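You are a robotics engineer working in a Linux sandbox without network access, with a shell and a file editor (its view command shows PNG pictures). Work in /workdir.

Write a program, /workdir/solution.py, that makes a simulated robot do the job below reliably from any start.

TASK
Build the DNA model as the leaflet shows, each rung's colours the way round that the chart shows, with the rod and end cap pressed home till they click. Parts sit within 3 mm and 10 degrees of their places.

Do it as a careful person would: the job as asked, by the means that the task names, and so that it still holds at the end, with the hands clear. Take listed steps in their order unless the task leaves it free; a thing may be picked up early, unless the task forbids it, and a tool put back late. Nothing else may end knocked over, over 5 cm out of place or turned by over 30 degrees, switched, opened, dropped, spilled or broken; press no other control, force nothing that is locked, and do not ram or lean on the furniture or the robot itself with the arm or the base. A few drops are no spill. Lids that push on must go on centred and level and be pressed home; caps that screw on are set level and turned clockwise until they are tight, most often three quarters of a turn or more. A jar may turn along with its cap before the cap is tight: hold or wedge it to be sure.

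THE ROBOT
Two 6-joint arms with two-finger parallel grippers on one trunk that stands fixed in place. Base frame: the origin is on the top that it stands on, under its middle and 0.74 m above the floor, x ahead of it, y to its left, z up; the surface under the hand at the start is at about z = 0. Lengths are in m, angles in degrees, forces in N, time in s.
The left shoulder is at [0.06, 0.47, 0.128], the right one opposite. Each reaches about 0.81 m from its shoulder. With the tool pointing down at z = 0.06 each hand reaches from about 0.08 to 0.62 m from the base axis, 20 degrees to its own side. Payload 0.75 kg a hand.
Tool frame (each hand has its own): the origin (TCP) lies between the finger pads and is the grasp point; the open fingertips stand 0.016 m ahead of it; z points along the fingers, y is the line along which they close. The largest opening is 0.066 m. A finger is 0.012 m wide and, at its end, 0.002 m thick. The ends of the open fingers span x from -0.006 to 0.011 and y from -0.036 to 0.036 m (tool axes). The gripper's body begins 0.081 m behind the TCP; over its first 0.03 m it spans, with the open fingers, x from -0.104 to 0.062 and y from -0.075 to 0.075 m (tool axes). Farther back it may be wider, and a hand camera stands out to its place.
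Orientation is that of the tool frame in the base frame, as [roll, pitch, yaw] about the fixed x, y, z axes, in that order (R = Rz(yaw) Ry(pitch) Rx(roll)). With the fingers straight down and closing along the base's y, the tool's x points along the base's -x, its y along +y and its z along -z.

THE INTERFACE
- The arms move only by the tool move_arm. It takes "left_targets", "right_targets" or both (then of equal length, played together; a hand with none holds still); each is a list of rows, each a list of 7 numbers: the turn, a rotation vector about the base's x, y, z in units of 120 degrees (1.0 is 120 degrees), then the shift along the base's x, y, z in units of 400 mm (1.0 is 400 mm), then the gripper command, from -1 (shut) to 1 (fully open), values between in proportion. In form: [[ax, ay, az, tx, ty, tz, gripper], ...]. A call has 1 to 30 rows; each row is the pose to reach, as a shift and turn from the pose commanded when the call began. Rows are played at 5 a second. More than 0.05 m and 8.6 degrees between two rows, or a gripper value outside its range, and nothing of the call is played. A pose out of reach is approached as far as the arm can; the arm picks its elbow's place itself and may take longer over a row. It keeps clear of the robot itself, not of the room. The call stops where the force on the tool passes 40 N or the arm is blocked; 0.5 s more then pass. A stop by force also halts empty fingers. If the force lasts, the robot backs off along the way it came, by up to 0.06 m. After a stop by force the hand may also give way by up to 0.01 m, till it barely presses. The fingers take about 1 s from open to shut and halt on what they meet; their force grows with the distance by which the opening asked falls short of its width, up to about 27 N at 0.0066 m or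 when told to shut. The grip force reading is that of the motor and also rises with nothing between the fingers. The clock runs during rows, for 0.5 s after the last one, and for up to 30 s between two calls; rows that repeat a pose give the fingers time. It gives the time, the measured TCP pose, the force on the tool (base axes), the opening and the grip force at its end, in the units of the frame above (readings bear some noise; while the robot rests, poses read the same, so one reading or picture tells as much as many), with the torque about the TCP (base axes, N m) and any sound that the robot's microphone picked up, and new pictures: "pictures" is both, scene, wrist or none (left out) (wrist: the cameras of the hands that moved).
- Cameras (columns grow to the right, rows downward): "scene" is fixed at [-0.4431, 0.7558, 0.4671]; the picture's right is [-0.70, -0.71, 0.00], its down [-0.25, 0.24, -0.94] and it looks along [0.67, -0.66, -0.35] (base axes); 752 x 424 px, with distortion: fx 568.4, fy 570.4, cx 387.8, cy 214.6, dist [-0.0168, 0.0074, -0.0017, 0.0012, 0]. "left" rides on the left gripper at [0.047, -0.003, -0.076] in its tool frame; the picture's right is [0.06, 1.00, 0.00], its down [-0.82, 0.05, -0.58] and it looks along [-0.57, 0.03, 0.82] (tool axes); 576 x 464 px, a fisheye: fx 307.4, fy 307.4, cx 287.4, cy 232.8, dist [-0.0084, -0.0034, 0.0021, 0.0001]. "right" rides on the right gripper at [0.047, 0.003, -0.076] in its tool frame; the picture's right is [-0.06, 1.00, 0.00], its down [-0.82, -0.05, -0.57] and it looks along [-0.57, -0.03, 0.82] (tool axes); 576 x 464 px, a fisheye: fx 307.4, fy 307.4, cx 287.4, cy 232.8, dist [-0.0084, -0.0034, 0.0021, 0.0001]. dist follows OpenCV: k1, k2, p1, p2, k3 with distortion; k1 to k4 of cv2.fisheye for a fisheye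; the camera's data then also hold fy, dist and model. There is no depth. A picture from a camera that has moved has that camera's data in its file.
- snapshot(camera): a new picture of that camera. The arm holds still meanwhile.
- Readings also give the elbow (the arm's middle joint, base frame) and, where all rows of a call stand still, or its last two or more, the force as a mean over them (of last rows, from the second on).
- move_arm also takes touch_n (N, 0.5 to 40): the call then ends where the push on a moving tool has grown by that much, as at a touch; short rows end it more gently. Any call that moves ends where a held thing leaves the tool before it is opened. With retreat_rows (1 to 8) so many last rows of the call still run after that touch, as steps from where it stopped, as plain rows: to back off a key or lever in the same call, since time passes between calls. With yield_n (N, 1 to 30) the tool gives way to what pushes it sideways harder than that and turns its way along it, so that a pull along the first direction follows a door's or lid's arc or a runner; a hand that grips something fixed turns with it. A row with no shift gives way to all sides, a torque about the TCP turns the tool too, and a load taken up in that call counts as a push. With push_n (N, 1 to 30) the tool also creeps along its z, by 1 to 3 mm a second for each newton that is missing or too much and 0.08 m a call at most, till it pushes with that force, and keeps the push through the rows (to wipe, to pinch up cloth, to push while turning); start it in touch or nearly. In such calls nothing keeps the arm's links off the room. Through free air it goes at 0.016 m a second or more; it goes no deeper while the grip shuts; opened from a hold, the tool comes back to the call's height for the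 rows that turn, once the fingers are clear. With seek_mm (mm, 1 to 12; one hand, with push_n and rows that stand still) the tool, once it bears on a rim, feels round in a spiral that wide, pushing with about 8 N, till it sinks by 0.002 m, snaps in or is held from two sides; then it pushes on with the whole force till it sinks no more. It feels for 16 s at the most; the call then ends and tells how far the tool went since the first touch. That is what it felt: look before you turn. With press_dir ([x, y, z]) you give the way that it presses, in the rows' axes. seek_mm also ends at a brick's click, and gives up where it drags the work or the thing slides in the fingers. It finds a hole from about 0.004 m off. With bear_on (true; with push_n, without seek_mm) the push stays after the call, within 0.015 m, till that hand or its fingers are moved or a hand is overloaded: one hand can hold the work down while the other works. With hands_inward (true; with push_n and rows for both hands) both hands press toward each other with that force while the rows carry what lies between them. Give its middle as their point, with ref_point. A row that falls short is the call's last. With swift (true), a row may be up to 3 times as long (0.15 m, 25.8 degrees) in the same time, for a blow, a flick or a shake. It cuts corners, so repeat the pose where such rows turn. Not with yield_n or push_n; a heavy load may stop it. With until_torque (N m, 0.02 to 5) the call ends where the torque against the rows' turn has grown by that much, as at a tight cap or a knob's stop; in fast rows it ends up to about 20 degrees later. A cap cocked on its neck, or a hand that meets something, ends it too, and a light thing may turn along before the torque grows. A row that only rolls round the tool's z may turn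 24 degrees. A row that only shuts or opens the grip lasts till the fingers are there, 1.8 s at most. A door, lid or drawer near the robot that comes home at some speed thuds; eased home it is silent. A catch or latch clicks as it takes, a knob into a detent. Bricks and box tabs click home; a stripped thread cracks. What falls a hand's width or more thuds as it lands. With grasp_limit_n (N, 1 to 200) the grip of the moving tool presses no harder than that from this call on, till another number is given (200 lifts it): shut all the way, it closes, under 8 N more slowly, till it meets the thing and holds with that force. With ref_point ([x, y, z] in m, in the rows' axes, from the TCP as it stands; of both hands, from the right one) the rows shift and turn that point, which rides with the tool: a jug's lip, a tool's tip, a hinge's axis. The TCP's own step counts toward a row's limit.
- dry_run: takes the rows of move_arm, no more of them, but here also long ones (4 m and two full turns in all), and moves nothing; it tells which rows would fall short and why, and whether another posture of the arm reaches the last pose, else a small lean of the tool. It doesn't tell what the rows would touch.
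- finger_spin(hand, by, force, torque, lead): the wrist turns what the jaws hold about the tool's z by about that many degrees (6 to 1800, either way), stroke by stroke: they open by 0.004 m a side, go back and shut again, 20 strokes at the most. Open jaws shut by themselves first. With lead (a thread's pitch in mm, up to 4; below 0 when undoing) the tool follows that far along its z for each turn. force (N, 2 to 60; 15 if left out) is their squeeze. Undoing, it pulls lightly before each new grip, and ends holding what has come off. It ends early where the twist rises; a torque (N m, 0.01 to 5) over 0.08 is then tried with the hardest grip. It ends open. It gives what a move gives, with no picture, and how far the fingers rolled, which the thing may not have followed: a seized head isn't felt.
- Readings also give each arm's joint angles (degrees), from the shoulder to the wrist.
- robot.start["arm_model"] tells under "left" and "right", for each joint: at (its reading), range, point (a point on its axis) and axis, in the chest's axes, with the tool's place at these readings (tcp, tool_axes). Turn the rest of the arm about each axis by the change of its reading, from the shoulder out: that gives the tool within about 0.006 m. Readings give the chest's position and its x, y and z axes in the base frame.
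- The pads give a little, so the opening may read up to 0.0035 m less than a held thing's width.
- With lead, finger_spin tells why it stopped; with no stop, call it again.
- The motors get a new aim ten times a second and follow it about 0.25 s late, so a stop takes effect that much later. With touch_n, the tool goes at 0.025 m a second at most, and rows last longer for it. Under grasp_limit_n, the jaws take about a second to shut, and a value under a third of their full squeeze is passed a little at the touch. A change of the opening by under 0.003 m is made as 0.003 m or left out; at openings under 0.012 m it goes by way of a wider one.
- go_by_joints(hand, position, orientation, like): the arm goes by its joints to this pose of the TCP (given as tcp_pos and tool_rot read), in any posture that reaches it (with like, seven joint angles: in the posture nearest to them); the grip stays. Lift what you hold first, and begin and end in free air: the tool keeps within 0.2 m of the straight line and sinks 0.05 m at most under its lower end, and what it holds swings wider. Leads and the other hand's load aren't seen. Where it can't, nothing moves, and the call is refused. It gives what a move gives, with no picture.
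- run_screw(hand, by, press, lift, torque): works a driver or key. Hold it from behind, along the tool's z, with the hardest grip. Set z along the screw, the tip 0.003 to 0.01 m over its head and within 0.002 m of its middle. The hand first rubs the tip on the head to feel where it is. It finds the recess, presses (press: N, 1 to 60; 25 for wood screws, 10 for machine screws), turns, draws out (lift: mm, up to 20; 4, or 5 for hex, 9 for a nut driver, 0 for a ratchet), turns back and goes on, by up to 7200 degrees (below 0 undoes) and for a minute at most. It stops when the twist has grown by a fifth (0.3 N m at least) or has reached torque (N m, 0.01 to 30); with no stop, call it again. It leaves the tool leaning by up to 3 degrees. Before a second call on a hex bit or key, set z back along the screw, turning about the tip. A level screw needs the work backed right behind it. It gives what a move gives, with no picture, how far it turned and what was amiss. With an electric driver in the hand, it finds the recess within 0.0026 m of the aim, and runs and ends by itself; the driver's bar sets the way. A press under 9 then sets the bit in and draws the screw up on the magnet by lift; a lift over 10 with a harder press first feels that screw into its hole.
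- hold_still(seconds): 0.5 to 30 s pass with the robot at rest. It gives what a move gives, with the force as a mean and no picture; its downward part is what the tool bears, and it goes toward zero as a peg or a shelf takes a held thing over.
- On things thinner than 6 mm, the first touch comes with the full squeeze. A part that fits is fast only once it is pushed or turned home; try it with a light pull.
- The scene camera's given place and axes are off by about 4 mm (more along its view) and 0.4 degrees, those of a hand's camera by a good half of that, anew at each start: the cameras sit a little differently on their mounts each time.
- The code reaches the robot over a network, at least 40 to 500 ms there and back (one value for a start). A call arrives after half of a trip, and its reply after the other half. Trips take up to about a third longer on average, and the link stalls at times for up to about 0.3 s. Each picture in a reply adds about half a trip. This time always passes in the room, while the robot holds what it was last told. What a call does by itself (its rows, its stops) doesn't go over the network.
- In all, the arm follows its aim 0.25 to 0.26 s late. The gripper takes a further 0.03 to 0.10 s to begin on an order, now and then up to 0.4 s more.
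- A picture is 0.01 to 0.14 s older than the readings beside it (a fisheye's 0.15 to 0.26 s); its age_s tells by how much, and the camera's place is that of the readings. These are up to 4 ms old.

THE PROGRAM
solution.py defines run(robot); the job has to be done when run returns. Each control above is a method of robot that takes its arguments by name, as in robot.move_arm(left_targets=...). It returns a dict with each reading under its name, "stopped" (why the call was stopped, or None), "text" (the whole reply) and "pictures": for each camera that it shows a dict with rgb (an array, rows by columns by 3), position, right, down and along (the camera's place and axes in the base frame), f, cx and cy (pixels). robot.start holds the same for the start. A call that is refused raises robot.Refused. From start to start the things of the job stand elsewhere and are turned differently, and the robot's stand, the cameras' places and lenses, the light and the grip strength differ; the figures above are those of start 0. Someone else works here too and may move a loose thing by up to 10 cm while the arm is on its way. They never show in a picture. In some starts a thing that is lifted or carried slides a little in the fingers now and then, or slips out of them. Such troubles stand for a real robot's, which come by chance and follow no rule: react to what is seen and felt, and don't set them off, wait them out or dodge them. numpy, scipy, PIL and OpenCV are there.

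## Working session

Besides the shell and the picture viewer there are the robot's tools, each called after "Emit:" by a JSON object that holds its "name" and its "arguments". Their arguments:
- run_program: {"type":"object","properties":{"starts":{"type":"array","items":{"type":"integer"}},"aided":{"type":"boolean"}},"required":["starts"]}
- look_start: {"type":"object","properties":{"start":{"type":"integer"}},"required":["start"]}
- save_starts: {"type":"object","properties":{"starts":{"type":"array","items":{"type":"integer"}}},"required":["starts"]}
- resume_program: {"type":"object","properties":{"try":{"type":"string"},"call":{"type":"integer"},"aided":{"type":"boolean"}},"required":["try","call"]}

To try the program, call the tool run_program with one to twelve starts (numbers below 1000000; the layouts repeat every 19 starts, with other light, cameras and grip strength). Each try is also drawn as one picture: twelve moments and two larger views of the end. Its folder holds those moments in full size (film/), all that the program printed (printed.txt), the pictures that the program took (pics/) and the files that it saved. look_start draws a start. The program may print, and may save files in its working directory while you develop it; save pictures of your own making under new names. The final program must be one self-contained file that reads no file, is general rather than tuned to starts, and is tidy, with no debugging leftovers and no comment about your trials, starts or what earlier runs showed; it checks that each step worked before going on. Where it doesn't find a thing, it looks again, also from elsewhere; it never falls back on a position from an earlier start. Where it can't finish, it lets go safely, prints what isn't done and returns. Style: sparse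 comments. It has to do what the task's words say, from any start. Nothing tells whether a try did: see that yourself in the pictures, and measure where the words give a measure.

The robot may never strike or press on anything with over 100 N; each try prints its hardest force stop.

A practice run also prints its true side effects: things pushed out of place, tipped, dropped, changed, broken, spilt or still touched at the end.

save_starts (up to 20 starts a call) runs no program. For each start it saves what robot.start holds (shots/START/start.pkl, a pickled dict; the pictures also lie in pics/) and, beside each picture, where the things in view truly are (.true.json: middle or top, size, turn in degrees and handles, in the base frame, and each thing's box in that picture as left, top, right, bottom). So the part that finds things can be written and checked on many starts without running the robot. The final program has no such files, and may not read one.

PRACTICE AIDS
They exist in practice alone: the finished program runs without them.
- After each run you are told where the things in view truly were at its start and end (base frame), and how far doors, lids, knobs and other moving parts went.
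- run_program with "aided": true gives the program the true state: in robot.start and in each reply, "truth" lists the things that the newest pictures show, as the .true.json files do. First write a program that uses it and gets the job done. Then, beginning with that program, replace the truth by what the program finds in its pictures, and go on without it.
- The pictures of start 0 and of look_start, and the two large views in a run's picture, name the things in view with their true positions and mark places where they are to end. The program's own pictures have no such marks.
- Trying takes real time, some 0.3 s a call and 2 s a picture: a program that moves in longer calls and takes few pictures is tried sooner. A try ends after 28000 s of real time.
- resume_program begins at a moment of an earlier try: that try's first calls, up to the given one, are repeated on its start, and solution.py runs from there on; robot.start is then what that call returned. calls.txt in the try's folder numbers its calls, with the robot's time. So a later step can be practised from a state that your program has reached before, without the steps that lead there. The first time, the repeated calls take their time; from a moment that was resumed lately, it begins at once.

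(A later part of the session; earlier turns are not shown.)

```bash
cd /workdir; cat src/f_arm.py; cat dev/mk.sh dev/final.sh
```

```text
# ---------------------------------------------------------------- the arms

OPEN = 66 * MM
STIFFNESS = np.array([110, 240, 240, 50, 50, 20])


def slack(side, q):
    """How far friction lets each joint trail its command."""
    return np.array([.27, .2 + .085 * abs(gravity(side, q)[1]), .33, .13, .1, .2]) * DEG


def borne(side, q):
    """The commanded pose that holds the joints at q against their own weight."""
    return fk(side, q - np.array([0, .17, .17, .45, .45, 0]) * DEG * gravity(side, q))


def span(a, b):
    """Roughly how far the hand goes between two postures."""
    return norm((a - b) * (.5, .5, .4, .15, .2, .1))


def steps(side, a, b, length, angle):
    """Joint angles from a to b, no step longer than given."""
    poses = [fk(side, q) for q in np.linspace(a, b, 7)]
    far, turned = np.max([apart(A, B) for A, B in zip(poses, poses[1:])], 0) * 6
    count = max(far / length, turned / angle, np.abs(b - a).max() / angle / 1.3)
    return list(np.linspace(a, b, int(count) + 2)[1:])


class Arm:
    """Moves one arm in true coordinates, leading each joint by what its friction holds back."""

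    def __init__(self, robot, side):
        self.robot, self.side = robot, side
        mount = inv(self.tool_reading(robot.start)) @ picture_pose(robot.start['pictures'][side])
        self.geometry = Geometry(side, mount)
        self.lead, self.width, self.clicked = np.zeros(6), OPEN, False
        self.held = self.hold = self.pinch = None
        self.shunned, self.wall = [], -1
        self.note(robot.start)

    def tool_reading(self, reply):
        R = Rotation.from_euler('xyz', reply[self.side + '_tool_rot'], degrees=True).as_matrix()
        return pose(R, reply[self.side + '_tcp_pos'])

    def note(self, reply):
        self.reading, self.opening = ik(self.side, self.tool_reading(reply)), reply[self.side + '_grip_width']
        self.clicked |= any(sound in str(reply.get('heard')) for sound in ('snap', 'click'))
        self.force = reply[self.side + '_wrist_force'] #dbg
        if self.held:
            self.held.T = self.T @ self.hold

    @property
    def q(self):
        return self.geometry.true(self.reading)

    @property
    def T(self):
        return fk(self.side, self.q)

    def clearance(self, q):
        """How much nearer the hand may come to the arm's base, or the upper arm to the wall."""
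        crank = shoulder(self.side) + rz(q[0]) @ ry(q[1]) @ (UPPER_ARM * (0, 0, 1))
        return min(from_base(q), crank[1] - self.wall - 50 * MM)

    def leeway(self, q):
        """The room that is left in the joints, as an angle."""
        reading = q - self.geometry.x[:6]
        return min(np.minimum(reading - Q_LOW, Q_HIGH - reading).min(), 8 * self.clearance(q))

    def reaches(self, *poses):
        return all(self.leeway(ik(self.side, T)) > -2 * DEG for T in poses)

    def command(self, aims, rest=1):
        """Plays joint aims. The lead that is left is kept whole, as the hand may bear on something."""
        last, path = self.reading + self.lead, []
        for aim in aims:
            path += steps(self.side, path[-1] if path else last, aim, 48 * MM, 8.3 * DEG)
        path += path[-1:] * rest
        while path:
            rows, base = [], borne(self.side, last)
            for last in path[:30]:
                C = borne(self.side, last)
                rows.append([*untwist(C @ inv(base))[3:] / (120 * DEG), *(C - base)[:3, 3] / .4, self.width / OPEN * 2 - 1])
            path = path[30:]
            try:
                reply = self.robot.move_arm(**{self.side + '_targets': np.array(rows).tolist()})
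            except self.robot.Refused as error:
                raise Trouble(error) from error
            self.note(reply)
            self.lead = last - self.reading
            short = any('out of reach' in key for key in reply) and span(last, self.reading) > 12 * MM
            if reply['stopped'] or short:
                print(reply['text']) #dbg
                self.lead = np.zeros(6)
                raise Trouble(reply['stopped'] or 'a pose is out of reach')

    def play(self, qs, rest=1, free=True):
        lead, last, aims, before = self.lead, self.reading, [], self.reading
        path = np.unwrap([before, *map(self.geometry.read, qs)], axis=0)[1:]
        if np.abs(path).max() > 177 * DEG:
            raise Trouble('the wrist is at its end')
        for q in path:
            going, most = np.abs(q - last) > .08 * DEG, slack(self.side, q)
            lead, last = np.where(going, np.sign(q - last) * most, np.clip(lead, -most, most)), np.where(going, q, last)
            aims.append(q + lead)
        self.command(aims, rest)
        if free:
            moved = (self.reading - before) * np.sign(lead) > .25 * DEG
            self.lead = np.clip(np.where(moved, .6 * lead + .4 * self.lead, self.lead), -most, most)

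    def swing(self, q, pace=40 * MM):
        self.play(steps(self.side, self.q, q, pace, 3.3 * pace))

    def glide(self, T, pace=15 * MM, free=True):
        """Moves the tool along a straight line. Gives what is left of the way."""
        start = self.T
        far, turned = apart(start, T)
        count = int(max(far / pace, turned / (3.3 * pace))) + 1
        self.play([ik(self.side, between(start, T, (k + 1) / count)) for k in range(count)], free=free)
        print('   glide', self.side, round(far / MM), ((T - self.T)[:3, 3] / MM).round(1), round(apart(T, self.T)[1] / DEG, 2), np.round(self.force, 1), (self.lead / DEG).round(2)) #dbg
        return (T - self.T)[:3, 3]

    def creep(self, T, way, stages=(11, 7, 3.5, 0)):
        """Comes to a pose in short steps along one way, so that the joints keep turning the same way round.
        Tells whether the way was free."""
        rests = (self.glide(shift(*-way * left * MM) @ T) @ way for left in stages)
        return all(rest < 6.5 * MM or k == 0 for k, rest in enumerate(rests))

    def press(self, point, limit, give):
        """Pushes straight down with a point of the tool, ever harder, till a click or till it has sunk too far."""
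        start, trim = self.T, np.zeros(6)
        for force in np.arange(3, limit + 1, 3):
            sunk = move(start, point)[2] - move(self.T, point)[2]
            if sunk > give:
                break
            q = self.q + wrap(ik(self.side, shift(z=-sunk) @ start) - self.q)
            places, axes, T = chain(self.side, q)
            torque = -force * np.cross(axes, move(T, point) - places)[:, 2]
            trim += .7 * (q - self.q)
            friction = np.clip(2 * torque, -1, 1) * slack(self.side, q)
            self.command([self.geometry.read(q) + trim + friction + torque / STIFFNESS])
            print('   press', force, ((move(self.T, point) - move(start, point)) / MM).round(1), (untwist(self.T @ inv(start))[3:] / DEG).round(1), np.round(self.force, 1), 'lead', (self.lead / DEG).round(2), 'tq', torque.round(1), self.clicked) #dbg
            if self.clicked:
                break
        self.command([self.reading])

    def grip(self, width):
        self.width = width
        self.command([self.reading + self.lead], rest=2)

    def take(self, thing):
        self.held, self.hold = thing, inv(self.T) @ thing.T

    def let_go(self):
        """Stops pushing first, so that the hand stays where it is as the fingers open."""
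        self.held = None
        self.command([self.reading])
        self.grip(self.pinch.gape)

    def look(self):
        view = View(self.robot.snapshot(camera=self.side)['pictures'][self.side], self.geometry, self.opening)
        self.lead, self.reading = self.lead + self.reading - view.q, view.q
        if self.held:
            self.held.T = self.T @ self.hold
        return view
#!/bin/bash
# usage: mk.sh STOP [RESUME_FILE] ; builds the development solution
cd /workdir; dev/build.sh
{ cat dev/sol.py dev/tail.py; [ -f dev/extra.py ] && cat dev/extra.py; echo "STOP, RESUME, STATES = ${1:-99}, '${2:+/workdir/runs/$2}', True"; } > solution.py
python -c "import ast;ast.parse(open('/workdir/solution.py').read())"
#!/bin/bash
cd /workdir; cat src/[a-z]_*.py | grep -v '#dbg$' > solution.py
python -c "import ast;ast.parse(open('/workdir/solution.py').read())"
```

```bash
cd /workdir; cat src/b_parts.py src/c_vision.py
```

```text
# ---------------------------------------------------------------- the parts

# The chart, lowest rung first: its kind, and where its red or yellow end points on the foot.
CHART = [('red', 0), ('red', 216), ('yellow', 72), ('yellow', 288), ('yellow', 324), ('red', 180),
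         ('yellow', 216), ('red', 72), ('red', 108), ('yellow', 144), ('yellow', 0), ('red', 36)]
PAIRS = {'red': 'green', 'yellow': 'blue'}
LOOSE = dict(red=6, yellow=6, spacer=1, cap=1)

# Colours relative to the table's.
TINT = dict(red=(.88, .24, .25), green=(.22, .58, .33), blue=(.22, .36, .95), yellow=(1.08, .87, .15),
            hub=(.62, .64, .78), hole=(.1, .1, .12), white=(1.1, 1.1, 1.2), dark=(.26, .27, .32),
            foot=(.32, .46, .63), orange=(1.1, .5, .18), steel=(.75, .77, .9), wood=(.85, .62, .42),
            slab=(.6, .43, .28), brass=(.9, .72, .3), card=(1.1, 1.1, 1.25), shade=(.17, .18, .21), bore=(.33, .12, .04))


def solids(*items):
    """Boxes (two corners), upright cylinders (radius, bottom, top) and balls (centre, radius), given in mm."""
    return [(form, np.array(size) * MM, tint) for form, size, tint in items]


def rung_shape(kind):
    shape = solids(('cylinder', (14, 0, 16), 'hub'), ('cylinder', (5.3, -.01, 16.01), 'hole'))
    for s, tint in ((1, kind), (-1, PAIRS[kind])):
        lo, hi = sorted((s * 11, s * 44))
        shape += solids(('box', (lo, -8.8, 1, hi, 8.8, 13.3), tint), ('ball', (s * 50, 0, 8, 8), 'white'),
                        ('ball', (s * 47.55, s * 15.5, 16, 6.9), 'dark'))
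    return shape


SHAPES = dict(
    red=rung_shape('red'), yellow=rung_shape('yellow'),
    foot=solids(('box', (-75.3, -55.3, 0, 75.3, 55.3, 8), 'foot'), ('cylinder', (30, 8, 17.6), 'foot'),
                ('cylinder', (14, 17.6, 28), 'foot'), ('cylinder', (4.5, 12, 28.01), 'hole'),
                ('box', (-39, -51.7, 8, 39, -41.5, 19.3), 'foot'), ('box', (-36, -48.8, 19.3, 36, -44.3, 19.31), 'hole')),
    spacer=solids(('cylinder', (5.3, -.01, 16.01), 'hole'), ('cylinder', (14, 0, 16), 'dark')),
    cap=solids(('cylinder', (5, -.01, 12), 'bore'), ('cylinder', (11.9, 0, 18), 'orange'),
               ('cylinder', (11, 18, 20.3), 'orange'), ('cylinder', (8.8, 20.3, 21.9), 'orange')),
    holder=solids(('box', (-75, -30, 0, 75, 30, 5), 'slab'), ('box', (-70, -25, 5, 70, 25, 26.3), 'wood'),
                  ('box', (-65, -4, 26.3, 9, 4, 34), 'wood')),
    plate=solids(('box', (-35, -1.5, 0, 35, 1.5, 34), 'card')),
    rod=solids(('cylinder', (3.9, 1, 18), 'brass'), ('cylinder', (5, 18, 243), 'steel')))
TEETH = solids(*[('box', (s * 10 - h, -h, 16, s * 10 + h, h, top), tint) for s in (1, -1)
                 for h, top, tint in ((2.7, 18.2, 'shade'), (1.4, 20, 'dark'))])
TEETH_TURN, GROOVE = 126 * DEG, solids(('box', (-13.8, -2.5, 16, 13.8, 2.5, 16.02), 'shade'))
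ROUND, CLICKING, SWAYING = ('spacer', 'cap', 'rod'), ('rod', 'cap'), ('plate', 'rod')
IN_HOLDER = dict(plate=shift(-28 * MM, 0, 26 * MM), rod=shift(45 * MM, 0, 8 * MM))
ON_FOOT = dict(plate=shift(0, -46.5 * MM, 11 * MM), rod=shift(z=12 * MM), spacer=turn(-36 * DEG) @ shift(z=30 * MM),
               cap=shift(z=243 * MM))
FIRST_RUNG, RISE, ROD_TOP = 46 * MM, 16 * MM, 255 * MM

# The ways a loose part can rest. A rung that is let go while it leans on one end or edge settles upright.
MIDDLE, UPRIGHT = np.array([0, 0, 9 * MM]), np.eye(4)
LYING, OVERTURNED = (shift(z=13 * MM) @ pose(R) @ shift(*-MIDDLE) for R in (ry(np.pi / 2), rx(np.pi)))
ON_EDGE = [shift(z=15.3 * MM) @ pose(ry(s * 8.4 * DEG) @ rx(s * 87 * DEG)) @ shift(*-MIDDLE) for s in (1, -1)]
LEANING = ([shift(z=18 * MM) @ pose(rx(s * 42 * DEG)) @ shift(*-MIDDLE) for s in (1, -1)]
           + [shift(s * .05, 0, .008) @ pose(ry(s * 50 * DEG)) @ shift(-s * .05, 0, -.008) for s in (1, -1)])


class Thing:
    """A thing and its pose. Of a fallen one only the place is known, and perhaps which way its top was laid."""

    def __init__(self, kind, T):
        self.kind, self.T, self.shape = kind, T, SHAPES[kind]
        self.fallen, self.laid = False, np.zeros(3)

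    @property
    def p(self):
        return self.T[:3, 3]

    @property
    def middle(self):
        return move(self.T, MIDDLE)

    @property
    def askew(self):
        return tilt(self.T) > 3 * DEG or self.p[2] > 4 * MM

    def move_to(self, T):
        """Takes a new pose, in which a round part keeps its spin to the nearest 15 degrees."""
        spin = round(yaw(inv(T) @ self.T) / (15 * DEG)) * 15 * DEG
        self.T = T @ turn(spin) if self.kind in ROUND else T

    def marks(self):
        """Rings of points within a loose part, each with its colour."""
        ends = [(self.kind, 28), (PAIRS[self.kind], -28)] if self.kind in PAIRS else [(self.shape[-1][2], 0)]
        return [(tint, move(self.T, (x * MM, 0, 2 * MM) + MIDDLE) + 6 * MM * CIRCLE) for tint, x in ends]

    def overlaps(self, other):
        """Whether both claim the same patch of colour."""
        gaps = (norm(P[0] - Q[0]) for (_, P), (_, Q) in zip(self.marks(), other.marks()))
        return other.kind == self.kind and min(gaps) < 16 * MM


def hit(form, size, eye, rays, up):
    """Distance along each ray to a solid, and how much the face that it meets is lit from above."""
    with np.errstate(all='ignore'):
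        if form == 'ball':
            w = eye - size[:3]
            b = rays @ w
            near = -b - np.sqrt(b * b - w @ w + size[3] ** 2)
            return np.where(near > 0, near, np.inf), np.full(len(rays), .6)
        facing = -np.sign(rays) * up
        if form == 'box':
            a, b = (size[:3] - eye) / rays, (size[3:] - eye) / rays
            enter = np.minimum(a, b)
            near, far, lit = enter.max(1), np.maximum(a, b).min(1), facing[range(len(rays)), enter.argmax(1)]
        else:
            A, B = (rays[:, :2] ** 2).sum(1), rays[:, :2] @ eye[:2]
            root = np.sqrt(B * B - A * (eye[:2] @ eye[:2] - size[0] ** 2))
            a, b = (size[1] - eye[2]) / rays[:, 2], (size[2] - eye[2]) / rays[:, 2]
            near = np.maximum((-B - root) / A, np.minimum(a, b))
            far = np.minimum((-B + root) / A, np.maximum(a, b))
            lit = np.where(near == np.minimum(a, b), facing[:, 2], (eye + near[:, None] * rays)[:, :2] @ up[:2] / size[0])
        return np.where((near <= far) & (near > 0), near, np.inf), np.maximum(lit, 0)


def cast(things, eye, rays):
    """Depth and expected colour along rays from one point."""
    depth, colour = np.full(len(rays), np.inf), np.ones((len(rays), 3))
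    for thing in things:
        w = thing.p - eye
        some = np.flatnonzero(w @ w - (rays @ w) ** 2 < (.25 if thing.kind == 'rod' else .1) ** 2)
        if not len(some):
            continue
        own_eye, own_rays = -w @ thing.T[:3, :3], rays[some] @ thing.T[:3, :3]
        for form, size, tint in thing.shape:
            t, lit = hit(form, size, own_eye, own_rays, thing.T[2, :3])
            front = t < depth[some]
            depth[some[front]] = t[front]
            colour[some[front]] = np.array(TINT[tint]) * (1 if thing.kind == 'cap' else .6 + .4 * lit[front, None])
    return depth, colour


def outline(shape, eye):
    """Points on the edges of a shape as seen from the eye, with their directions."""
    points, ways = [], []
    X, Y, Z = np.eye(3)

    def line(a, b, upright=False):
        length = norm(b - a) / MM
        n = int(np.clip(length / 2.5, 3, 90 if upright else 36)) if length > 1 else 0
        points.append(a + (b - a) * ((np.arange(n) + 1) / (n + 1))[:, None])
        ways.append(np.tile(unit(b - a), (n, 1)))

    def ring(centre, u, v, radius, n):
        a = np.arange(n)[:, None] * 2 * np.pi / n
        points.append(centre + radius * (u * np.cos(a) + v * np.sin(a)))
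        ways.append(v * np.cos(a) - u * np.sin(a))

    for form, size, tint in shape:
        if tint == 'white':
            continue
        if form == 'ball':
            w = eye - size[:3]
            k, u = size[3] ** 2 / (w @ w), unit(np.cross(w, (.1, .2, 1)))
            ring(size[:3] + k * w, u, unit(np.cross(w, u)), size[3] * np.sqrt(1 - k), 20)
        elif form == 'cylinder':
            for z in size[1:]:
                ring(z * Z, X, Y, size[0], 20 if size[0] < 8 * MM else 36)
            for s in (1, -1):
                a = np.arctan2(eye[1], eye[0]) + s * np.arccos(min(1, size[0] / norm(eye[:2])))
                p = size[0] * (X * np.cos(a) + Y * np.sin(a))
                line(p + size[1] * Z, p + size[2] * Z, True)
        else:
            corners = size.reshape(2, 3)
            for i, j, k in np.ndindex(3, 2, 2):
                a = corners[np.roll((0, j, k), i), range(3)]
                if tint != 'hole' or a[2] == size[5]:
                    line(a, a + np.eye(3)[i] * (size[i + 3] - size[i]))
    return np.vstack(points), np.vstack(ways)


# ---------------------------------------------------------------- pictures

# Corners of one finger's hull, y from its inner face.
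FINGER = np.array([(s * x, y, z) for s in (1, -1) for x, y, z in (
    (5.3, 0, 16), (5.3, 2, 16), (23, 20, -34), (29, 1, -52), (31, 20, -56), (24, 2, -90), (24, 20, -90))]) * MM
FINGER[:, 0] += 2.6 * MM

# How far a fit may shift and turn a thing from where it is expected, in its own axes.
UNSURE = np.r_[10 * MM, 10 * MM, .3 * MM, .1 * DEG, .1 * DEG, 10 * DEG]
STANDING = np.r_[10 * MM, 10 * MM, 1 * MM, .1 * DEG, .1 * DEG, 10 * DEG]
ANY_WAY = np.r_[4 * MM, 4 * MM, 2 * MM, 8 * DEG, 8 * DEG, 10 * DEG]
HALF_TURN = np.arange(-90, 90, 2) * DEG


def picture_pose(picture):
    u, _, v = np.linalg.svd(np.array([picture['right'], picture['down'], picture['along']]).T)
    return pose(u @ v, picture['position'])


class View:
    """A hand camera's picture with its place."""

    def __init__(self, picture, geometry, opening):
        self.geometry, self.opening = geometry, opening
        self.q = ik(geometry.side, picture_pose(picture) @ inv(geometry.nominal))
        self.play = np.zeros(6)
        self.focal = np.array([picture['f'], picture['fy']])
        self.centre, self.lens = np.array([picture['cx'], picture['cy']]), np.array(picture['dist'])
        self.rgb = picture['rgb'].astype(np.float32)
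        self.linear = (self.rgb / 255) ** 2.2
        self.prepare()

    def prepare(self):
        self.T = self.geometry.camera(self.q) @ twist(self.play)
        self.free = self.open_area()
        self.table = self.table_colour()
        self.masks = self.colour_masks()

    @property
    def eye(self):
        return self.T[:3, 3]

    def stretch(self, t):
        return np.polyval(np.r_[self.lens[3::-1], 1], t * t)

    def pixel(self, Q):
        r = np.maximum(norm(Q[..., :2]), 1e-12)
        t = np.arctan2(r, Q[..., 2])
        return self.centre + self.focal * Q[..., :2] * (t * self.stretch(t) / r)[..., None]

    def project(self, P):
        return self.pixel(move(inv(self.T), P))

    def ray(self, uv):
        x = (np.asarray(uv, float) - self.centre) / self.focal
        t = r = np.maximum(norm(x), 1e-9)
        for _ in range(3):
            t = r / self.stretch(t)
        return np.concatenate([x * (np.sin(t) / r)[..., None], np.cos(t)[..., None]], -1) @ self.T[:3, :3].T

    def on_level(self, uv, z):
        d = self.ray(uv)
        return self.eye + d * ((z - self.eye[2]) / np.minimum(d[..., 2], -1e-3))[..., None]

    @staticmethod
    def sample(image, uv):
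        grid = np.asarray(uv, np.float32).reshape(-1, uv.shape[-2], 2)
        return cv2.remap(image, grid, None, cv2.INTER_LINEAR).reshape(uv.shape[:-1] + image.shape[2:])

    def shows(self, P):
        return self.sample(self.free, self.project(P)) > .99

    def hides(self, things, P):
        return (cast(things, self.eye, unit(P - self.eye))[0] < norm(P - self.eye)).any()

    def open_area(self):
        """The part of the picture that the fingers leave free."""
        rows, cols = np.indices(self.rgb.shape[:2])
        fingers = np.zeros(rows.shape, np.uint8)
        f = np.linspace(0, 1, 12)[:, None, None, None]
        for s in (1, -1):
            Q = move(inv(self.geometry.mount()), (FINGER + (0, self.opening / 2, 0)) * (1, s, 1))
            uv = self.pixel(Q[:, None] * f + Q * (1 - f)).reshape(-1, 2)
            cv2.fillConvexPoly(fingers, cv2.convexHull(np.round(uv).astype(np.int32)), 1)
        free = (fingers == 0) & (np.hypot(cols - self.centre[0], rows - self.centre[1]) < 328) & (rows < 440)
        return cv2.erode(free.astype(np.float32), np.ones((7, 7)), borderValue=0)

    def table_colour(self):
        uv = np.mgrid[4:self.rgb.shape[1]:8, 4:self.rgb.shape[0]:8].reshape(2, -1).T
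        uv = uv[self.free[uv[:, 1], uv[:, 0]] > 0]
        P, colours = self.on_level(uv, 0), self.rgb[uv[:, 1], uv[:, 0]]
        inside = (np.abs(P[:, 0] - .24) < .19) & (np.abs(P[:, 1]) < .55)
        colours = colours[inside] if inside.sum() > 60 else colours
        return np.median(colours[colours[:, 1] >= np.percentile(colours[:, 1], 40)], 0)

    def colour_masks(self):
        soft = cv2.GaussianBlur(self.rgb, (0, 0), .8) / (self.table * np.float32([.97, 1, 1.12]))
        h, s, v = cv2.split(cv2.cvtColor(soft, cv2.COLOR_RGB2HSV))
        found = dict(red=(s > .28) & ((h < 12) | (h > 340)), green=(s > .2) & (h > 105) & (h < 160),
                     blue=(s > .28) & (h > 213) & (h < 245), yellow=(s > .42) & (h > 39) & (h < 60),
                     foot=(s > .14) & (h > 185) & (h < 213) & (v < .85), dark=(v < .58) & (s < .22),
                     orange=(s > .36) & (h > 13) & (h < 28), wood=(s > .3) & (h > 26) & (h < 38),
                     bare=(s > .08) & (s < .26) & (h > 36) & (h < 62) & (v > .55))
        return {name: mask.astype(np.uint8) * (self.free > 0) for name, mask in found.items()}

    def share(self, colour, P):
        """How many of the points in sight have a colour; None where most are out of sight."""
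        seen = self.shows(P)
        return self.sample(self.masks[colour], self.project(P))[seen].mean() if seen.mean() > .6 else None

    def blobs(self, colour, z, least, most, smoothing=1):
        """Whole patches of a colour within a range of areas (square mm): outline at height z and middle pixel."""
        inner, mask = cv2.erode(self.free, np.ones((3, 3))), cv2.medianBlur(self.masks[colour], smoothing)
        for contour in cv2.findContours(mask, cv2.RETR_EXTERNAL, cv2.CHAIN_APPROX_NONE)[0]:
            uv, moments = contour[:, 0], cv2.moments(cv2.convexHull(contour))
            if moments['m00'] > 25 and inner[uv[:, 1], uv[:, 0]].mean() > .9:
                rim = self.on_level(uv, z)[:, :2].astype(np.float32)
                if least < cv2.contourArea(cv2.convexHull(rim)) / MM ** 2 < most:
                    yield rim, np.array([moments['m10'], moments['m01']]) / moments['m00']

    def spot(self, missing=()):
        """Loose parts on the table, roughly placed, each with points of it and their pixels."""
        found = []
        for kind, other in PAIRS.items():
            ends = [[uv for _, uv in self.blobs(c, 9 * MM, 230, 1300)] for c in (kind, other)]
            for pair in (np.array([u, v]) for u in ends[0] for v in ends[1]):
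                A, B = self.on_level(pair, 9 * MM)
                T = pose(rz(np.arctan2(*(A - B)[1::-1])), (A + B) / 2 * (1, 1, 0))
                if 46 * MM < norm(A - B) < 66 * MM and (kind in missing or self.has_beads(T, norm(A - B) / (56 * MM))):
                    found.append((Thing(kind, T), np.array([(28, 0, 9), (-28, 0, 9)]) * MM, pair))
        for kind, colour, z, least, most in (('spacer', 'dark', 8, 500, 1250), ('cap', 'orange', 11, 330, 1150)):
            strict, smoothing, grounds = (.75, 9, ('bare', 'foot')) if kind in missing else (1, 1, ('bare',))
            for rim, uv in self.blobs(colour, z * MM, least * strict, most, smoothing):
                p, (width, length) = self.on_level(uv, z * MM), np.sort(cv2.minAreaRect(rim)[1])
                solid = cv2.contourArea(rim) > .85 * cv2.contourArea(cv2.convexHull(rim))
                alone = sum(self.share(ground, p + CIRCLE * (length / 2 + 6 * MM)) or 0 for ground in grounds) > .5
                if solid and alone and width > strict * max(20 * MM, length / 1.8):
                    found.append((Thing(kind, shift(*p[:2])), np.array([(0, 0, z * MM)]), uv[None]))
        return [f for f in found if -.1 < f[0].p[0] < .62 and abs(f[0].p[1]) < .65]

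    def has_beads(self, T, scale):
        """Tells a real rung from a printed one or a chance pair by its hole and dark beads."""
        beads = (move(T, np.array([s * 47.5 * scale, s * 15.5 * scale, 16]) * MM + 3 * MM * CIRCLE) for s in (1, -1))
        shares = [share for share in (self.share('dark', bead) for bead in beads) if share is not None]
        return min(shares, default=0) > .25 and (self.share('dark', move(T, (0, 0, .014) + .004 * CIRCLE)) or 0) > .1

    def lacks(self, thing):
        """Whether a loose part's place is in plain sight and the part is not there."""
        return any((self.share('bare', P) or 0) > .6 for _, P in thing.marks())

    def bears_out(self, thing):
        """Whether a loose part's colours show where they should."""
        shares = [self.share(tint, P) for tint, P in thing.marks()]
        return min((share for share in shares if share is not None), default=0) > .3

    def mismatch(self, scene, centre, radius):
        """How unlike the picture a scene looks round a point."""
        across = np.mgrid[-1:1:60j, -1:1:60j, :1].reshape(3, -1).T
        P = centre + radius * across[norm(across) < 1] @ self.T[:3, :3].T
        P = P[self.shows(P)]
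        if not len(P):
            return 1
        seen = self.sample(self.rgb, self.project(P)) / self.table
        d = np.log((seen + .1) / (cast(scene, self.eye, unit(P - self.eye))[1] + .1))
        light = d.mean(1)
        return np.minimum(norm(d - light[:, None]) + .5 * np.abs(light), .5).mean()

    def edges(self, thing, scene, reach):
        """Matches a thing's outline: its points, their normals and pixels in the picture, weights, number sought."""
        P, ways = outline(thing.shape, move(inv(thing.T), self.eye))
        W = move(thing.T, P)
        uv = self.project(W)
        t = unit(self.project(move(thing.T, P + 1e-4 * ways)) - uv)
        n = t[:, ::-1] * (1, -1)
        rays = self.ray(uv + np.array([0, 1.2, -1.2, 2.8, -2.8])[:, None, None] * n).reshape(-1, 3)
        depth, colour = cast(scene, self.eye, rays)
        colour = colour.reshape(5, -1, 3)
        step = (colour[1] - colour[2]) * self.table
        size = norm(step)
        good = (depth[:len(P)] > norm(W - self.eye) - 1.2 * MM) & (size > .07 * norm(self.table)) & self.shows(W)
        good &= norm(colour[1] - colour[3]) + norm(colour[2] - colour[4]) < .05
        P, uv, t, n, step, size = (a[good] for a in (P, uv, t, n, step, size))
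        if not len(P):
            return P, n, uv, size, 0

        def profile(image, s):
            across = uv[:, None] + n[:, None] * s[..., None]
            return sum(self.sample(image, across + k * t[:, None]) for k in (-1, 0, 1)) / 3

        s = np.arange(-reach - 1.5, reach + 1.6, .5)
        values = profile(self.rgb, s)
        slope, s = values[:, 4:] - values[:, :-4], s[2:-2]
        g = np.einsum('nsc,nc->ns', slope, unit(step))
        g *= np.clip(g / (norm(slope) + 1e-6), 0, 1) ** 2
        peaks = (g[:, 1:-1] >= g[:, :-2]) & (g[:, 1:-1] >= g[:, 2:])
        score = np.minimum(g[:, 1:-1], .6 * size[:, None]) * (1 - .5 * (s[1:-1] / reach) ** 2) * peaks
        best = score.argmax(1) + 1
        a, b, c = (g[np.arange(len(P)), best + k] for k in (-1, 0, 1))
        offset = s[best] + np.clip(.25 * (a - c) / np.minimum(a - 2 * b + c, -1e-6), -.5, .5)
        # Blur acts on light, not on pixel values: the edge lies where the light is halfway.
        light = profile(self.linear, offset[:, None] + np.linspace(-2.5, 2.5, 11))
        light -= light[:, :2].mean(1, keepdims=True)
        span = light[:, -2:].mean(1)
        risen = np.einsum('nsc,nc->n', light[:, 1:-1], span) / 9 / (norm(span) ** 2 + 1e-9)
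        offset += np.clip((.5 - risen) * 4.5, -1, 1)
        found = uv + n * offset[:, None]
        good = (score.max(1) > 0) & (b > np.maximum(.15 * size, 3)) & (self.sample(self.free, found) > .5)
        return P[good], n[good], found[good], np.clip(b / 25, .3, 1)[good], len(P)

    def misfit(self, T, P, n, found):
        """Pixel errors of points on a thing at T, and their slopes for a small motion in the camera's frame."""
        Q = move(inv(self.T) @ T, P)
        uv = self.pixel(Q)
        g = ((self.pixel(Q + 1e-6 * np.eye(3)[:, None]) - uv) * n).sum(-1).T / 1e-6
        return ((uv - found) * n).sum(1), np.c_[g, np.cross(Q, g)]


def carry_over(T):
    """Turns a small motion in a thing's frame into one in the frame that T is given in."""
    R = T[:3, :3]
    return np.block([[R, np.cross(T[:3, 3], R.T).T], [np.zeros((3, 3)), R]])


def put(group, T):
    """Moves things as one body so that the first comes to T."""
    motion = T @ np.linalg.inv(group[0].T)
    for thing in group:
        thing.T = motion @ thing.T


def fit(views, group, scene, spread, reaches=(10, 7, 4, 2.5, 2), frame=None):
    """Moves things as one body onto their outlines. Gives the share of edges that match, and their number."""
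    lead, scene = group[0], [t for t in scene if t not in group] + group
    start = frame = lead.T if frame is None else frame
    within = inv(frame) @ lead.T
    prior = np.diag((spread * np.r_[[1] * 5, .001 if lead.kind in ROUND else 1]) ** -2)
    for reach in reaches:
        links = [(v, t, *v.edges(t, scene, reach)) for v in views for t in group if t is lead or t.kind not in SWAYING]
        for _ in range(4):
            H, b, matched = prior.copy(), prior @ untwist(inv(start) @ frame), 0
            for view, thing, P, n, found, weight, _ in links:
                r, J = view.misfit(thing.T, P, n, found)
                J = J @ carry_over(inv(view.T) @ frame)
                weight = weight / (1 + (r / (.2 * reach + .3)) ** 2)
                H, b = H + J.T @ (J * weight[:, None]), b + J.T @ (weight * r)
                matched += int((np.abs(r) < 1.2).sum())
            frame = frame @ twist(-np.linalg.solve(H, b))
            put(group, frame @ within)
    return matched / max(sum(link[-1] for link in links), 1), matched


def match_face(view, T, scene, marks):
    """How well marks on the upper face of a spacer at T match the picture, for each of the turns in HALF_TURN."""
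    P = np.dstack([*np.mgrid[-13:13.1:.4, -13:13.1:.4], np.full((66, 66), 16)]) * MM
    ring, P = np.abs(norm(P[..., :2]) - 9.7 * MM) < 3.1 * MM, move(T, P)
    rays = unit(P - view.eye).reshape(-1, 3)
    ring &= cast(scene, view.eye, rays)[0].reshape(ring.shape) > norm(P - view.eye)

    def detail(image):
        soft = [cv2.GaussianBlur(image * ring, (0, 0), s) / (cv2.GaussianBlur(ring * 1., (0, 0), s) + 1e-9) for s in (1, 6)]
        return unit((soft[0] - soft[1])[ring])

    seen = detail(np.log(view.sample(view.rgb, view.project(P)).mean(2) + 5.))
    model, scores = Thing('spacer', T), []
    model.shape = model.shape[1:] + marks
    for a in HALF_TURN:
        model.T = T @ turn(a + TEETH_TURN)
        scores.append(seen @ detail(cast([model], view.eye, rays)[1][:, 1].reshape(ring.shape)))
    return np.array(scores)


def find_teeth(view, spacer, scene):
    """Turns the spacer to where its two teeth show. Tells whether they show clearly."""
    scores = match_face(view, spacer.T, [t for t in scene if t is not spacer], TEETH)
    k = scores.argmax()
    clear = scores[k] > np.roll(scores, -k)[12:-11].max() + .12
    print('   teeth', round(HALF_TURN[k] / DEG), round(scores[k], 2), round(np.roll(scores, -k)[12:-11].max(), 2)) #dbg
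    if clear:
        spacer.T = spacer.T @ turn(HALF_TURN[k])
    return clear


def settle(views, part, scene):
    """Finds how a fallen part rests, by comparing each way with the pictures. Tells whether it was seen."""
    others, rung = [t for t in scene if t is not part], part.kind in PAIRS
    rests = [UPRIGHT, OVERTURNED] + (ON_EDGE if rung else [turn(a * DEG) @ LYING for a in range(0, 360, 15)])
    trials = [Thing(part.kind, on_table(part.T @ shift(*MIDDLE)) @ rest) for rest in rests]
    costs, shares, grooved = np.array([-.004 * trial.T[:3, 2] @ part.laid for trial in trials]), np.zeros(len(rests)), 0
    spread, reaches = ANY_WAY if rung else UNSURE, (14, 9, 5, 3, 2)
    for view in views:
        for k, trial in enumerate(trials):
            shares[k] += fit([view], [trial], others, spread, reaches, shift(*trial.middle))[0]
            costs[k] += view.mismatch(others + [trial], part.middle, .06 if rung else .025)
        if part.kind == 'spacer':
            groove, teeth = (match_face(view, trials[0].T, others, marks).max() for marks in (GROOVE, TEETH))
            grooved += groove - teeth
    k = int(grooved > 0) if grooved and costs.argmin() < 2 else costs.argmin()
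    best = trials[k]
    print('   settle', part.kind, k, round(tilt(best.T) / DEG), best.middle.round(4), round(shares[k] / max(len(views), 1), 2), round(grooved, 2), ((costs - costs.min()) * 1000).round().astype(int)) #dbg
    fit(views, [best], others, spread, reaches, shift(*best.middle))
    flat = pose(rz(yaw(best.T) if rung else yaw(part.T)), best.middle * (1, 1, 0)) @ rests[k]
    print('      joint', best.middle.round(4), round(tilt(best.T) / DEG)) #dbg
    part.T = best.T if k == 0 and (tilt(best.T) > 5 * DEG or best.p[2] > 5 * MM) else flat
    return shares[k] > .35 * len(views)


def find_top(view, top, scene):
    """How far the rod's upper end is from a point, by contrast of any kind along its outline; None if unseen."""
    Z, a = np.array([0, 0, 1]), np.arctan2(*(view.eye - top)[1::-1])
    ring, drop = CIRCLE @ rz(a).T, np.linspace(4, 44, 12)[:, None] * MM * Z
    flanks = [rz(a + s * np.arccos(5 * MM / norm((view.eye - top)[:2])))[:, 0] * 5 * MM - drop for s in (1, -1)]
    P = top + np.vstack([2.95 * MM * ring, 5 * MM * ring[4:13] - 2.2 * MM * Z, *flanks])
    ways = np.vstack([np.cross(ring, Z), np.cross(ring[4:13], Z), [Z] * 24])
    weight = view.shows(P) * (cast(scene, view.eye, unit(P - view.eye))[0] > norm(P - view.eye))
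    weight = weight * np.repeat((1, 1.5, .7), (16, 9, 24))
    t = unit(view.project(P + 1e-4 * ways) - view.project(P))
    offsets = np.mgrid[-7:7.1:.25, -7:7.1:.25, :1].reshape(3, -1).T * MM
    uv, soft = view.project(P + offsets[:, None]), cv2.GaussianBlur(view.rgb, (0, 0), .6)
    across, along = (norm(view.sample(soft, uv + d) - view.sample(soft, uv - d)) for d in (t[:, ::-1] * (1, -1), t))
    edge = np.maximum(across - along, 0)
    score = edge / (edge + .07 * norm(view.table)) @ weight / max(weight.sum(), 25)
    score = cv2.GaussianBlur(score.reshape(57, 57), (0, 0), 1).ravel()
    best = offsets[score.argmax()]
    rival = score[norm(offsets - best) > 2 * MM].max()
    print('   top', (best / MM)[:2], round(score.max(), 2), round(rival, 2), (weight > 0).sum()) #dbg
    return best if score.max() > max(.25, 1.25 * rival) else None
```

```bash
cd /workdir; cat src/e_room.py; cat dev/tail.py dev/st.py dev/chk.py
```

```text
# ---------------------------------------------------------------- the map of the table

CELL, CORNER, CELLS = 4 * MM, np.array([-.3, -.8]), (300, 400)
GRID = np.dstack([*(np.indices(CELLS) * CELL + CORNER[:, None, None]), np.zeros(CELLS)])


def cell(P):
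    index = np.clip(np.rint((P[..., :2] - CORNER) / CELL).astype(int), 0, np.array(CELLS) - 1)
    return index[..., 0], index[..., 1]


def disc(radius):
    return cv2.getStructuringElement(cv2.MORPH_ELLIPSE, (2 * round(radius / CELL) + 1,) * 2)


def mosaic(views, colour, z):
    """Seen from above: how often each cell shows a colour at height z."""
    total, weight = np.zeros(CELLS), np.zeros(CELLS)
    for view in views:
        P = GRID + (0, 0, z)
        uv = view.project(P)
        w = unit(view.eye - P)[..., 2] ** 8
        total += w * view.sample(view.masks[colour], uv)
        weight += w * view.sample(view.free, uv)
    return total / (weight + 1e-9)


def find_wall(views):
    """The y of the wall on the right, which meets the table in a dark crease."""
    P, creases = np.mgrid[.15:.46:.012, -.76:-.52:CELL, :1].transpose(1, 2, 3, 0)[:, :, 0], 0
    for view in views:
        light = np.log(view.sample(view.rgb, view.project(P)).sum(2) + 1)
        dip = np.clip(ndimage.gaussian_filter1d(light, 1.5, order=2), -.01, .01)
        creases += (dip * ndimage.minimum_filter1d(view.shows(P), 9)).sum(0)
    return P[0, creases.argmax() if creases.max() > .2 else 0, 1] + CELL


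def relief(things):
    heights, tops = np.zeros(CELLS, np.float32), []
    for thing in things:
        for form, size, _ in thing.shape:
            if form == 'box':
                P = size.reshape(2, 3)[np.array(list(np.ndindex(2, 2, 2))), range(3)]
            elif form == 'ball':
                P = size[:3] + size[3] * (CIRCLE - DOWN) @ thing.T[:3, :3]
            else:
                P = np.vstack([size[0] * CIRCLE + (0, 0, z) for z in size[1:]])
            tops.append(move(thing.T, P))
    for P in sorted(tops, key=lambda P: P[:, 2].max()):
        cv2.fillConvexPoly(heights, cv2.convexHull(np.array(cell(P), np.int32).T[:, ::-1].copy()), float(P[:, 2].max()))
    return heights


def robot_relief():
    """The arms' bases, and the mast that leans back from the origin."""
    x, y = GRID[..., 0], GRID[..., 1]
    bases, mast = np.hypot(x - .06, np.abs(y) - .47), np.hypot(x, y)
    parts = ((bases < .11, .02), (bases < .068, .085), (bases < .046, .17), (mast < .053, .045), (mast < .046, .07),
             (mast < .035, .105), ((np.abs(y) < .022) & (x < .02), .1 + 3 * (.02 - x)))
    return np.max([where * height for where, height in parts], 0).astype(np.float32)


def keep_turn(group, before):
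    """Takes back a small turn on the spot of a model with rungs, as that comes from their play and not from the foot."""
    far, turned = apart(before, group[0].T)
    if any(t.kind in PAIRS for t in group[1:]) and far < 8 * MM and turned < 12 * DEG:
        put(group, pose(before[:3, :3], group[0].p))


class Room:
    """What is known of the table and the things on it."""

    def __init__(self):
        self.things, self.model, self.stored, self.wall = [], [], [], -1
        self.table, self.fixed = np.ones(CELLS, bool), np.zeros(CELLS, np.float32)

    def of(self, *kinds):
        return [t for t in self.things if t.kind in kinds and t not in self.model]

    def about(self):
        """The loose parts that lie about."""
        return [t for t in self.of(*LOOSE) if t.middle[2] < 35 * MM]

    def find_ground(self, views):
        """Finds the bare table, and from it the boards that lean behind it and the wall."""
        x, y = GRID[..., 0], GRID[..., 1]
        bare = cv2.morphologyEx(np.uint8(mosaic(views, 'bare', 0) > .5), cv2.MORPH_OPEN, disc(8 * MM))
        bare[(x < .38) & (cv2.dilate(relief(self.things), disc(12 * MM)) > 0)] = 1
        bare = cv2.morphologyEx(bare, cv2.MORPH_CLOSE, disc(40 * MM))
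        labels = ndimage.label(bare)[0]
        self.table = ndimage.binary_fill_holes(labels == np.bincount(labels[labels > 0]).argmax())
        edge = ndimage.minimum_filter1d(np.where(~self.table & (x > .38), x, 1).min(0), 7)
        self.fixed = np.clip(1.4 * (x - edge + CELL), 0, .27).astype(np.float32)
        self.wall = find_wall(view for view in views if view.eye[1] < -.1)
        self.fixed[y < self.wall - CELL] = 1
        print('wall', self.wall) #dbg
        self.fixed = np.maximum(self.fixed, robot_relief())

    def heights(self, margin, skip=()):
        return cv2.dilate(np.maximum(self.fixed, relief(t for t in self.things if t not in skip)), disc(margin))

    def locate(self, kind, views):
        """Finds the foot or the holder by its colour, and carries along what stands in it."""
        colour, z, half, group = dict(foot=('foot', 8 * MM, (75 * MM, 55 * MM), self.model),
                                      holder=('wood', 18 * MM, (73 * MM, 28 * MM), self.stored))[kind]
        own, bare = np.float32(mosaic(views, colour, z) * self.table), np.float32(mosaic(views, 'bare', z))
        offsets, best = np.mgrid[-28:29, -28:29].transpose(1, 2, 0) * CELL, (0, None)
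        for a in np.arange(0, 180, 3) * DEG:
            beyond = (np.abs(offsets @ rz(a)[:2, :2]) - half).max(-1)
            inside, around = np.float32(beyond < 0), np.float32((beyond >= 0) & (beyond < 12 * MM))
            score = (cv2.filter2D(own, -1, inside - around) + cv2.filter2D(bare, -1, .3 * around - inside)) / inside.sum()
            if score.max() > best[0]:
                best = score.max(), pose(rz(a), GRID[np.unravel_index(score.argmax(), CELLS)])
        print('locate', kind, round(float(best[0]), 2)) #dbg
        if best[0] < .3:
            return
        known = bool(group)
        if not known:
            group += [Thing(kind, best[1])] + [Thing(k, best[1] @ T) for k, T in IN_HOLDER.items() if kind == 'holder']
            self.things += group
        rim = move(best[1], CIRCLE * (*half, 0))
        near = sorted(views, key=lambda v: norm(v.eye - best[1][:3, 3]) - v.shows(rim).mean())[:6]
        before, trials, slot = group[0].T, [], move(dict(foot=ON_FOOT, holder=IN_HOLDER)[kind]['plate'], MIDDLE)
        for T in (best[1], best[1] @ turn(np.pi)):
            put(group, T)
            share, count = fit(near, group, self.things, UNSURE, (8, 5, 3, 2))
            unlike = sum(view.mismatch(self.things, move(T, slot * (s, s, 1)), .025) for view in near for s in (1, -1))
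            trials.append((share + np.log(count + 1) - unlike - .05 * known * apart(before, T)[1], share, group[0].T))
        print('  ways', np.round([t[:2] for t in trials], 2).tolist()) #dbg
        _, share, T = max(trials, key=lambda trial: trial[0])
        put(group, on_table(T if share > .4 else before))
        keep_turn(group, before)

    def refit(self, view, group, spread, least=.4, **how):
        """Fits things that are known roughly; leaves them as they were if the picture does not bear them out."""
        before = group[0].T
        share, count = fit([view], group, self.things, spread, **how)
        show(view, group[0], share, count, before) #dbg
        keep_turn(group, before)
        if share < least or count < 8:
            put(group, before)
        return share >= least and count >= 8

    def confirm(self, view, part):
        """Finds a part from close by. A loose one that is not there is forgotten."""
        if part in self.stored:
            return self.refit(view, self.stored, UNSURE, .18)
        if tilt(part.T) > 50 * DEG:
            seen = not view.lacks(part)
        else:
            seen = self.refit(view, [part], UNSURE, .2) and view.bears_out(part)
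        if tilt(part.T) > 1: show(view, part, 0, 0, part.T) #dbg
        print('   MARKS', part.kind, [view.share(*m) for m in part.marks()]) #dbg
        if not seen:
            self.things.remove(part)
        return part in self.things

    def update(self, view):
        """Forgets loose parts that have gone, and notes those that are new or have moved."""
        gone = [t for t in self.about() if norm(t.p - view.eye) < .45 and view.lacks(t)]
        self.things = [t for t in self.things if t not in gone]
        missing = [kind for kind in LOOSE if sum(t.kind == kind and not t.fallen for t in self.things) < LOOSE[kind]]
        for thing, _, _ in view.spot(missing):
            same = [t for t in self.about() if t.kind == thing.kind and norm(t.middle - thing.middle) < 22 * MM]
            others = [t for t in self.things if t not in same and t.kind != 'foot']
            screens = others if thing.kind in ROUND else self.model[1:] + self.stored
            near = self.table[cell(thing.p)] and norm(thing.p - view.eye) <= .48
            if not near or view.hides(screens, move(thing.T, SPAN / 3)):
                continue
            if any(t.askew and not t.fallen or alike(thing, t, 5 * MM, 5 * DEG) for t in same):
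                continue
            thing.fallen = same[0].fallen if same else thing.kind in missing
            if thing.fallen:
                real = not any(map(thing.overlaps, others))
            else:
                share, count = fit([view], [thing], others + self.model[:1], UNSURE, (6, 3, 2))
                real = share > .6 and count > 20
            if real: print('   new' if not same else '   moved', thing.kind, thing.p.round(3), thing.fallen) #dbg
            if real and same:
                same[0].move_to(thing.T)
            elif real:
                self.things.append(thing)


import pickle as _pk, io as _io, traceback as _tb
np.set_printoptions(suppress=True, linewidth=200)
import builtins as _b
_LOG = []
def print(*a):
    if not _LOG: _LOG.append(open('log.txt', 'w'))
    _b.print(*a, file=_LOG[0], flush=True)
class _Rec:
    def __init__(s, robot):
        s._r, s.start, s.Refused, s.n, s.last = robot, robot.start, robot.Refused, 0, robot.start
        s.truth = robot.start.get('truth', []); s._f = open('rec.pkl', 'wb'); _pk.dump(('start', {}, robot.start), s._f)
    def __getattr__(s, name):
        def call(**kw):
            r = getattr(s._r, name)(**kw); s.n += 1
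            if 'time' in r: s.last = r
            if 'truth' in r and r.get('pictures'): s.truth = r['truth']
            _pk.dump((name, kw, r), s._f); s._f.flush()
            extra = [k for k in r if k not in _KNOWN and not k.startswith(('left', 'right'))]
            if extra: print('   REPLY', s.n, {k: r[k] for k in extra})
            return r
        return call
_KNOWN = ('head pan, tilt', 'hardest press of base, trunk or arm so far', 'stops so far', 'stopped', 'text', 'time', 'chest position', 'chest axes', 'truth', 'pictures', 'taken')
_J = {}
class _Un(_pk.Unpickler):
    def find_class(s, m, n): return globals()[n] if n in ('Job', 'Arm', 'Room', 'Thing', 'Geometry', 'Grip') else super().find_class(m, n)
def _plain(o, seen):
    if type(o).__name__ in ('Job', 'Arm', 'Room', 'Thing', 'Geometry', 'Grip'):
        if id(o) not in seen:
            seen[id(o)] = d = {'__c': type(o).__name__}
            d.update({k: _plain(v, seen) for k, v in o.__dict__.items() if k not in ('robot', 'shape')})
        return seen[id(o)]
    if isinstance(o, (list, tuple)): return type(o)(_plain(v, seen) for v in o)
    return o
def _live(o, seen, robot=None):
    if isinstance(o, dict) and '__c' in o:
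        if id(o) not in seen:
            seen[id(o)] = x = object.__new__(globals()[o['__c']])
            x.__dict__.update({k: _live(v, seen, robot) for k, v in o.items() if k != '__c'})
            if o['__c'] == 'Thing': x.shape = SHAPES[x.kind]
            if o['__c'] in ('Arm', 'Job'): x.robot = robot
            for k, v in dict(Thing=dict(fallen=False, laid=np.zeros(3)), Arm=dict(shunned=[], wall=-.65), Job=dict(searches=0, aim=None, placed=None, seat=None, unpressed=False)).get(o['__c'], {}).items(): x.__dict__.setdefault(k, v)
        return seen[id(o)]
    if isinstance(o, (list, tuple)): return type(o)(_live(v, seen, robot) for v in o)
    return o
class _Stop(BaseException): pass
def _tower():
    tr = getattr(_J['robot'], 'truth', [])
    f = [t for t in tr if 'foot' in t['name']]
    if not f: return ''
    f = f[0]; c = np.array(f['centre'])
    on = sorted([t for t in tr if t is not f and norm(np.array(t['centre'][:2]) - c[:2]) < .05 and t['centre'][2] > .02], key=lambda t: t['centre'][2])
    return 'foot %s %d | ' % (f['centre'][:2], f['yaw']) + ' '.join('%s:z%d,a%d,t%d,d%d' % (t['name'][:3], t['foot_top_z'][0] * 1000 + .5, (t['yaw'] - f['yaw']) % 360, t['tilt'], norm(np.array(t['centre'][:2]) - c[:2]) * 1000 + .5) for t in on)
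def checkpoint(job):
    robot, k = _J['robot'], len(job.room.model) - 1
    _pk.dump((_plain(job, {}), k, robot.n), open('ck%02d.pkl' % k, 'wb'))
    print('TRUE', _tower())
    print('STEP', k, (STEPS + [('done',)])[k][0], 'after call', robot.n, 't %.0f' % robot.last['time'])
    if k >= STOP: raise _Stop()
def note_trouble(kind, error):
    _J.setdefault('troubles', []).append('%d:%s:%s' % (_J['robot'].n, kind, str(error)[:70]))
    print('TRUE', _tower())
    if len(_J["troubles"]) > (7 if STOP > 3 else 2): raise _Stop()
def show(v, thing, share, count, before, S=2):
    job, n = _J['job'], _J['robot'].n
    d = untwist(inv(before) @ thing.T) / np.r_[[MM] * 3, [DEG] * 3]
    print('  ', n, 'fit', thing.kind, 'share %.2f' % share, count, d.round(1))
    things, tag = job.room.things, 'v'
    _pk.dump((_plain(job, {}), before, [a.geometry for a in job.arms].index(v.geometry), v.opening), open('st%03d_%s.pkl' % (n, tag), 'wb')) if STATES else 0
    im = cv2.resize(np.ascontiguousarray(v.rgb[:, :, ::-1]).astype(np.uint8), None, fx=S, fy=S, interpolation=cv2.INTER_CUBIC)
    for t in things:
        if norm(t.p - v.eye) > .42: continue
        W = move(t.T, outline(t.shape, move(inv(t.T), v.eye))[0])
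        ok = cast(things, v.eye, unit(W - v.eye))[0] > norm(W - v.eye) - .0012
        for u in np.clip(v.project(W[ok]), -9, 999): cv2.circle(im, tuple(np.round((u + .5) * S - .5).astype(int).tolist()), 1, (255, 0, 255), -1)
    cv2.imwrite('ov%03d_%s.jpg' % (n, tag), im)
def run(robot):
    robot = _Rec(robot)
    try:
        if RESUME:
            d, _, robot.n = _pk.load(open(RESUME, 'rb'))
            job = _live(d, {}, robot)
        else: job = Job(robot)
        _J['job'], _J['robot'] = job, robot
        job.build()
    except _Stop: pass
    except Exception as e:
        print(_tb.format_exc()); _b.print('FAILED', repr(e), [f.name for f in _tb.extract_tb(e.__traceback__)][1:])
    _b.print(len(job.room.model) - 1, 'steps;', _J.get('troubles', ''))
    print('END', _tower())
"""Loads a saved state with its view."""
import sys, pickle, glob, re
from util import *
exec(open('/workdir/dev/sol.py').read().split('def run(robot)')[0], globals())
_t = open('/workdir/dev/tail.py').read()
exec(_t[_t.index('def _live'):_t.index('class _Stop')], globals())
np.set_printoptions(suppress=True, linewidth=200)
_R = {}
live = _live
def state(run, n):
    path = '/workdir/runs/' + run
    if run not in _R: _R.clear(); _R[run] = recs(path)
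    R = _R[run]
    f = sorted(glob.glob(path + '/st%03d_*.pkl' % n))[0]
    d, before, k, opening = pickle.load(open(f, 'rb'))
    job = _live(d, {})
    m = re.search(r"RESUME, STATES = \d+, '(.*)'", open(path + '/solution.py').read()).group(1)
    off = pickle.load(open(m, 'rb'))[2] if m else 0
    arm = job.arms[k]
    r = R[n - off][2]
    return job, arm, View(r['pictures'][arm.side], arm.geometry, opening), r.get('truth')
def crop(v, P, half=45, S=4, gain=1):
    u, w = v.project(P)
    im = cv2.getRectSubPix(np.clip(v.rgb[:, :, ::-1] * gain, 0, 255).astype(np.uint8), (2 * half, 2 * half), (float(u), float(w)))
    return cv2.resize(im, None, fx=S, fy=S, interpolation=cv2.INTER_CUBIC)
"""Summarises runs: end state against the goal, troubles, contacts."""
import glob,re,sys
WANT=[0,216,72,288,324,180,216,72,108,144,0,36]; KIND='red red yel yel yel red yel red red yel yel red'.split()
for f in sorted(glob.glob('/workdir/runs/%s_start*/log.txt'%sys.argv[1]),key=lambda f:int(f.split('start')[1].split('/')[0])):
    L=open(f).read().split('\n'); run=f.split('/')[-2]
    tr=[l for l in L if l.startswith(('TRUE','END'))]
    feet={l.split('|')[0].split('foot')[1].strip() for l in tr if 'foot' in l}
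    items={}
    for l in tr[-6:]:
        for m in re.finditer(r'(\w+):z(\d+),a(\d+),t(\d+),d(\d+)',l):
            k=m[1]; z=int(m[2]); items[k if k not in('red','yel') else round((z-46)/16)]=(k,z,int(m[3]),int(m[4]),int(m[5]))
    bad=[]; worst=0
    for i in range(12):
        t=items.get(i)
        if not t: bad.append('no%d'%i); continue
        e=abs((t[2]-WANT[i]+180)%360-180); worst=max(worst,e)
        if t[0]!=KIND[i] or e>6 or abs(t[1]-46-16*i)>1 or t[3]>3: bad.append(t)
    print(run,'L%d'%(int(run.split('start')[1])%19),'worst',worst,bad,[items.get(k) for k in('nam','bla','cen','end','ora') if k in items],'feet',len(feet) if len(feet)<2 else sorted(feet),
          'stirs',sum('stir' in l for l in L),'regrips',sum('CHECK' in l for l in L)-16,'moves',sum('  move ' in l for l in L),[l.strip()[:70] for l in L if 'TROUBLE' in l or 'leant' in l or 'LOST' in l])
```

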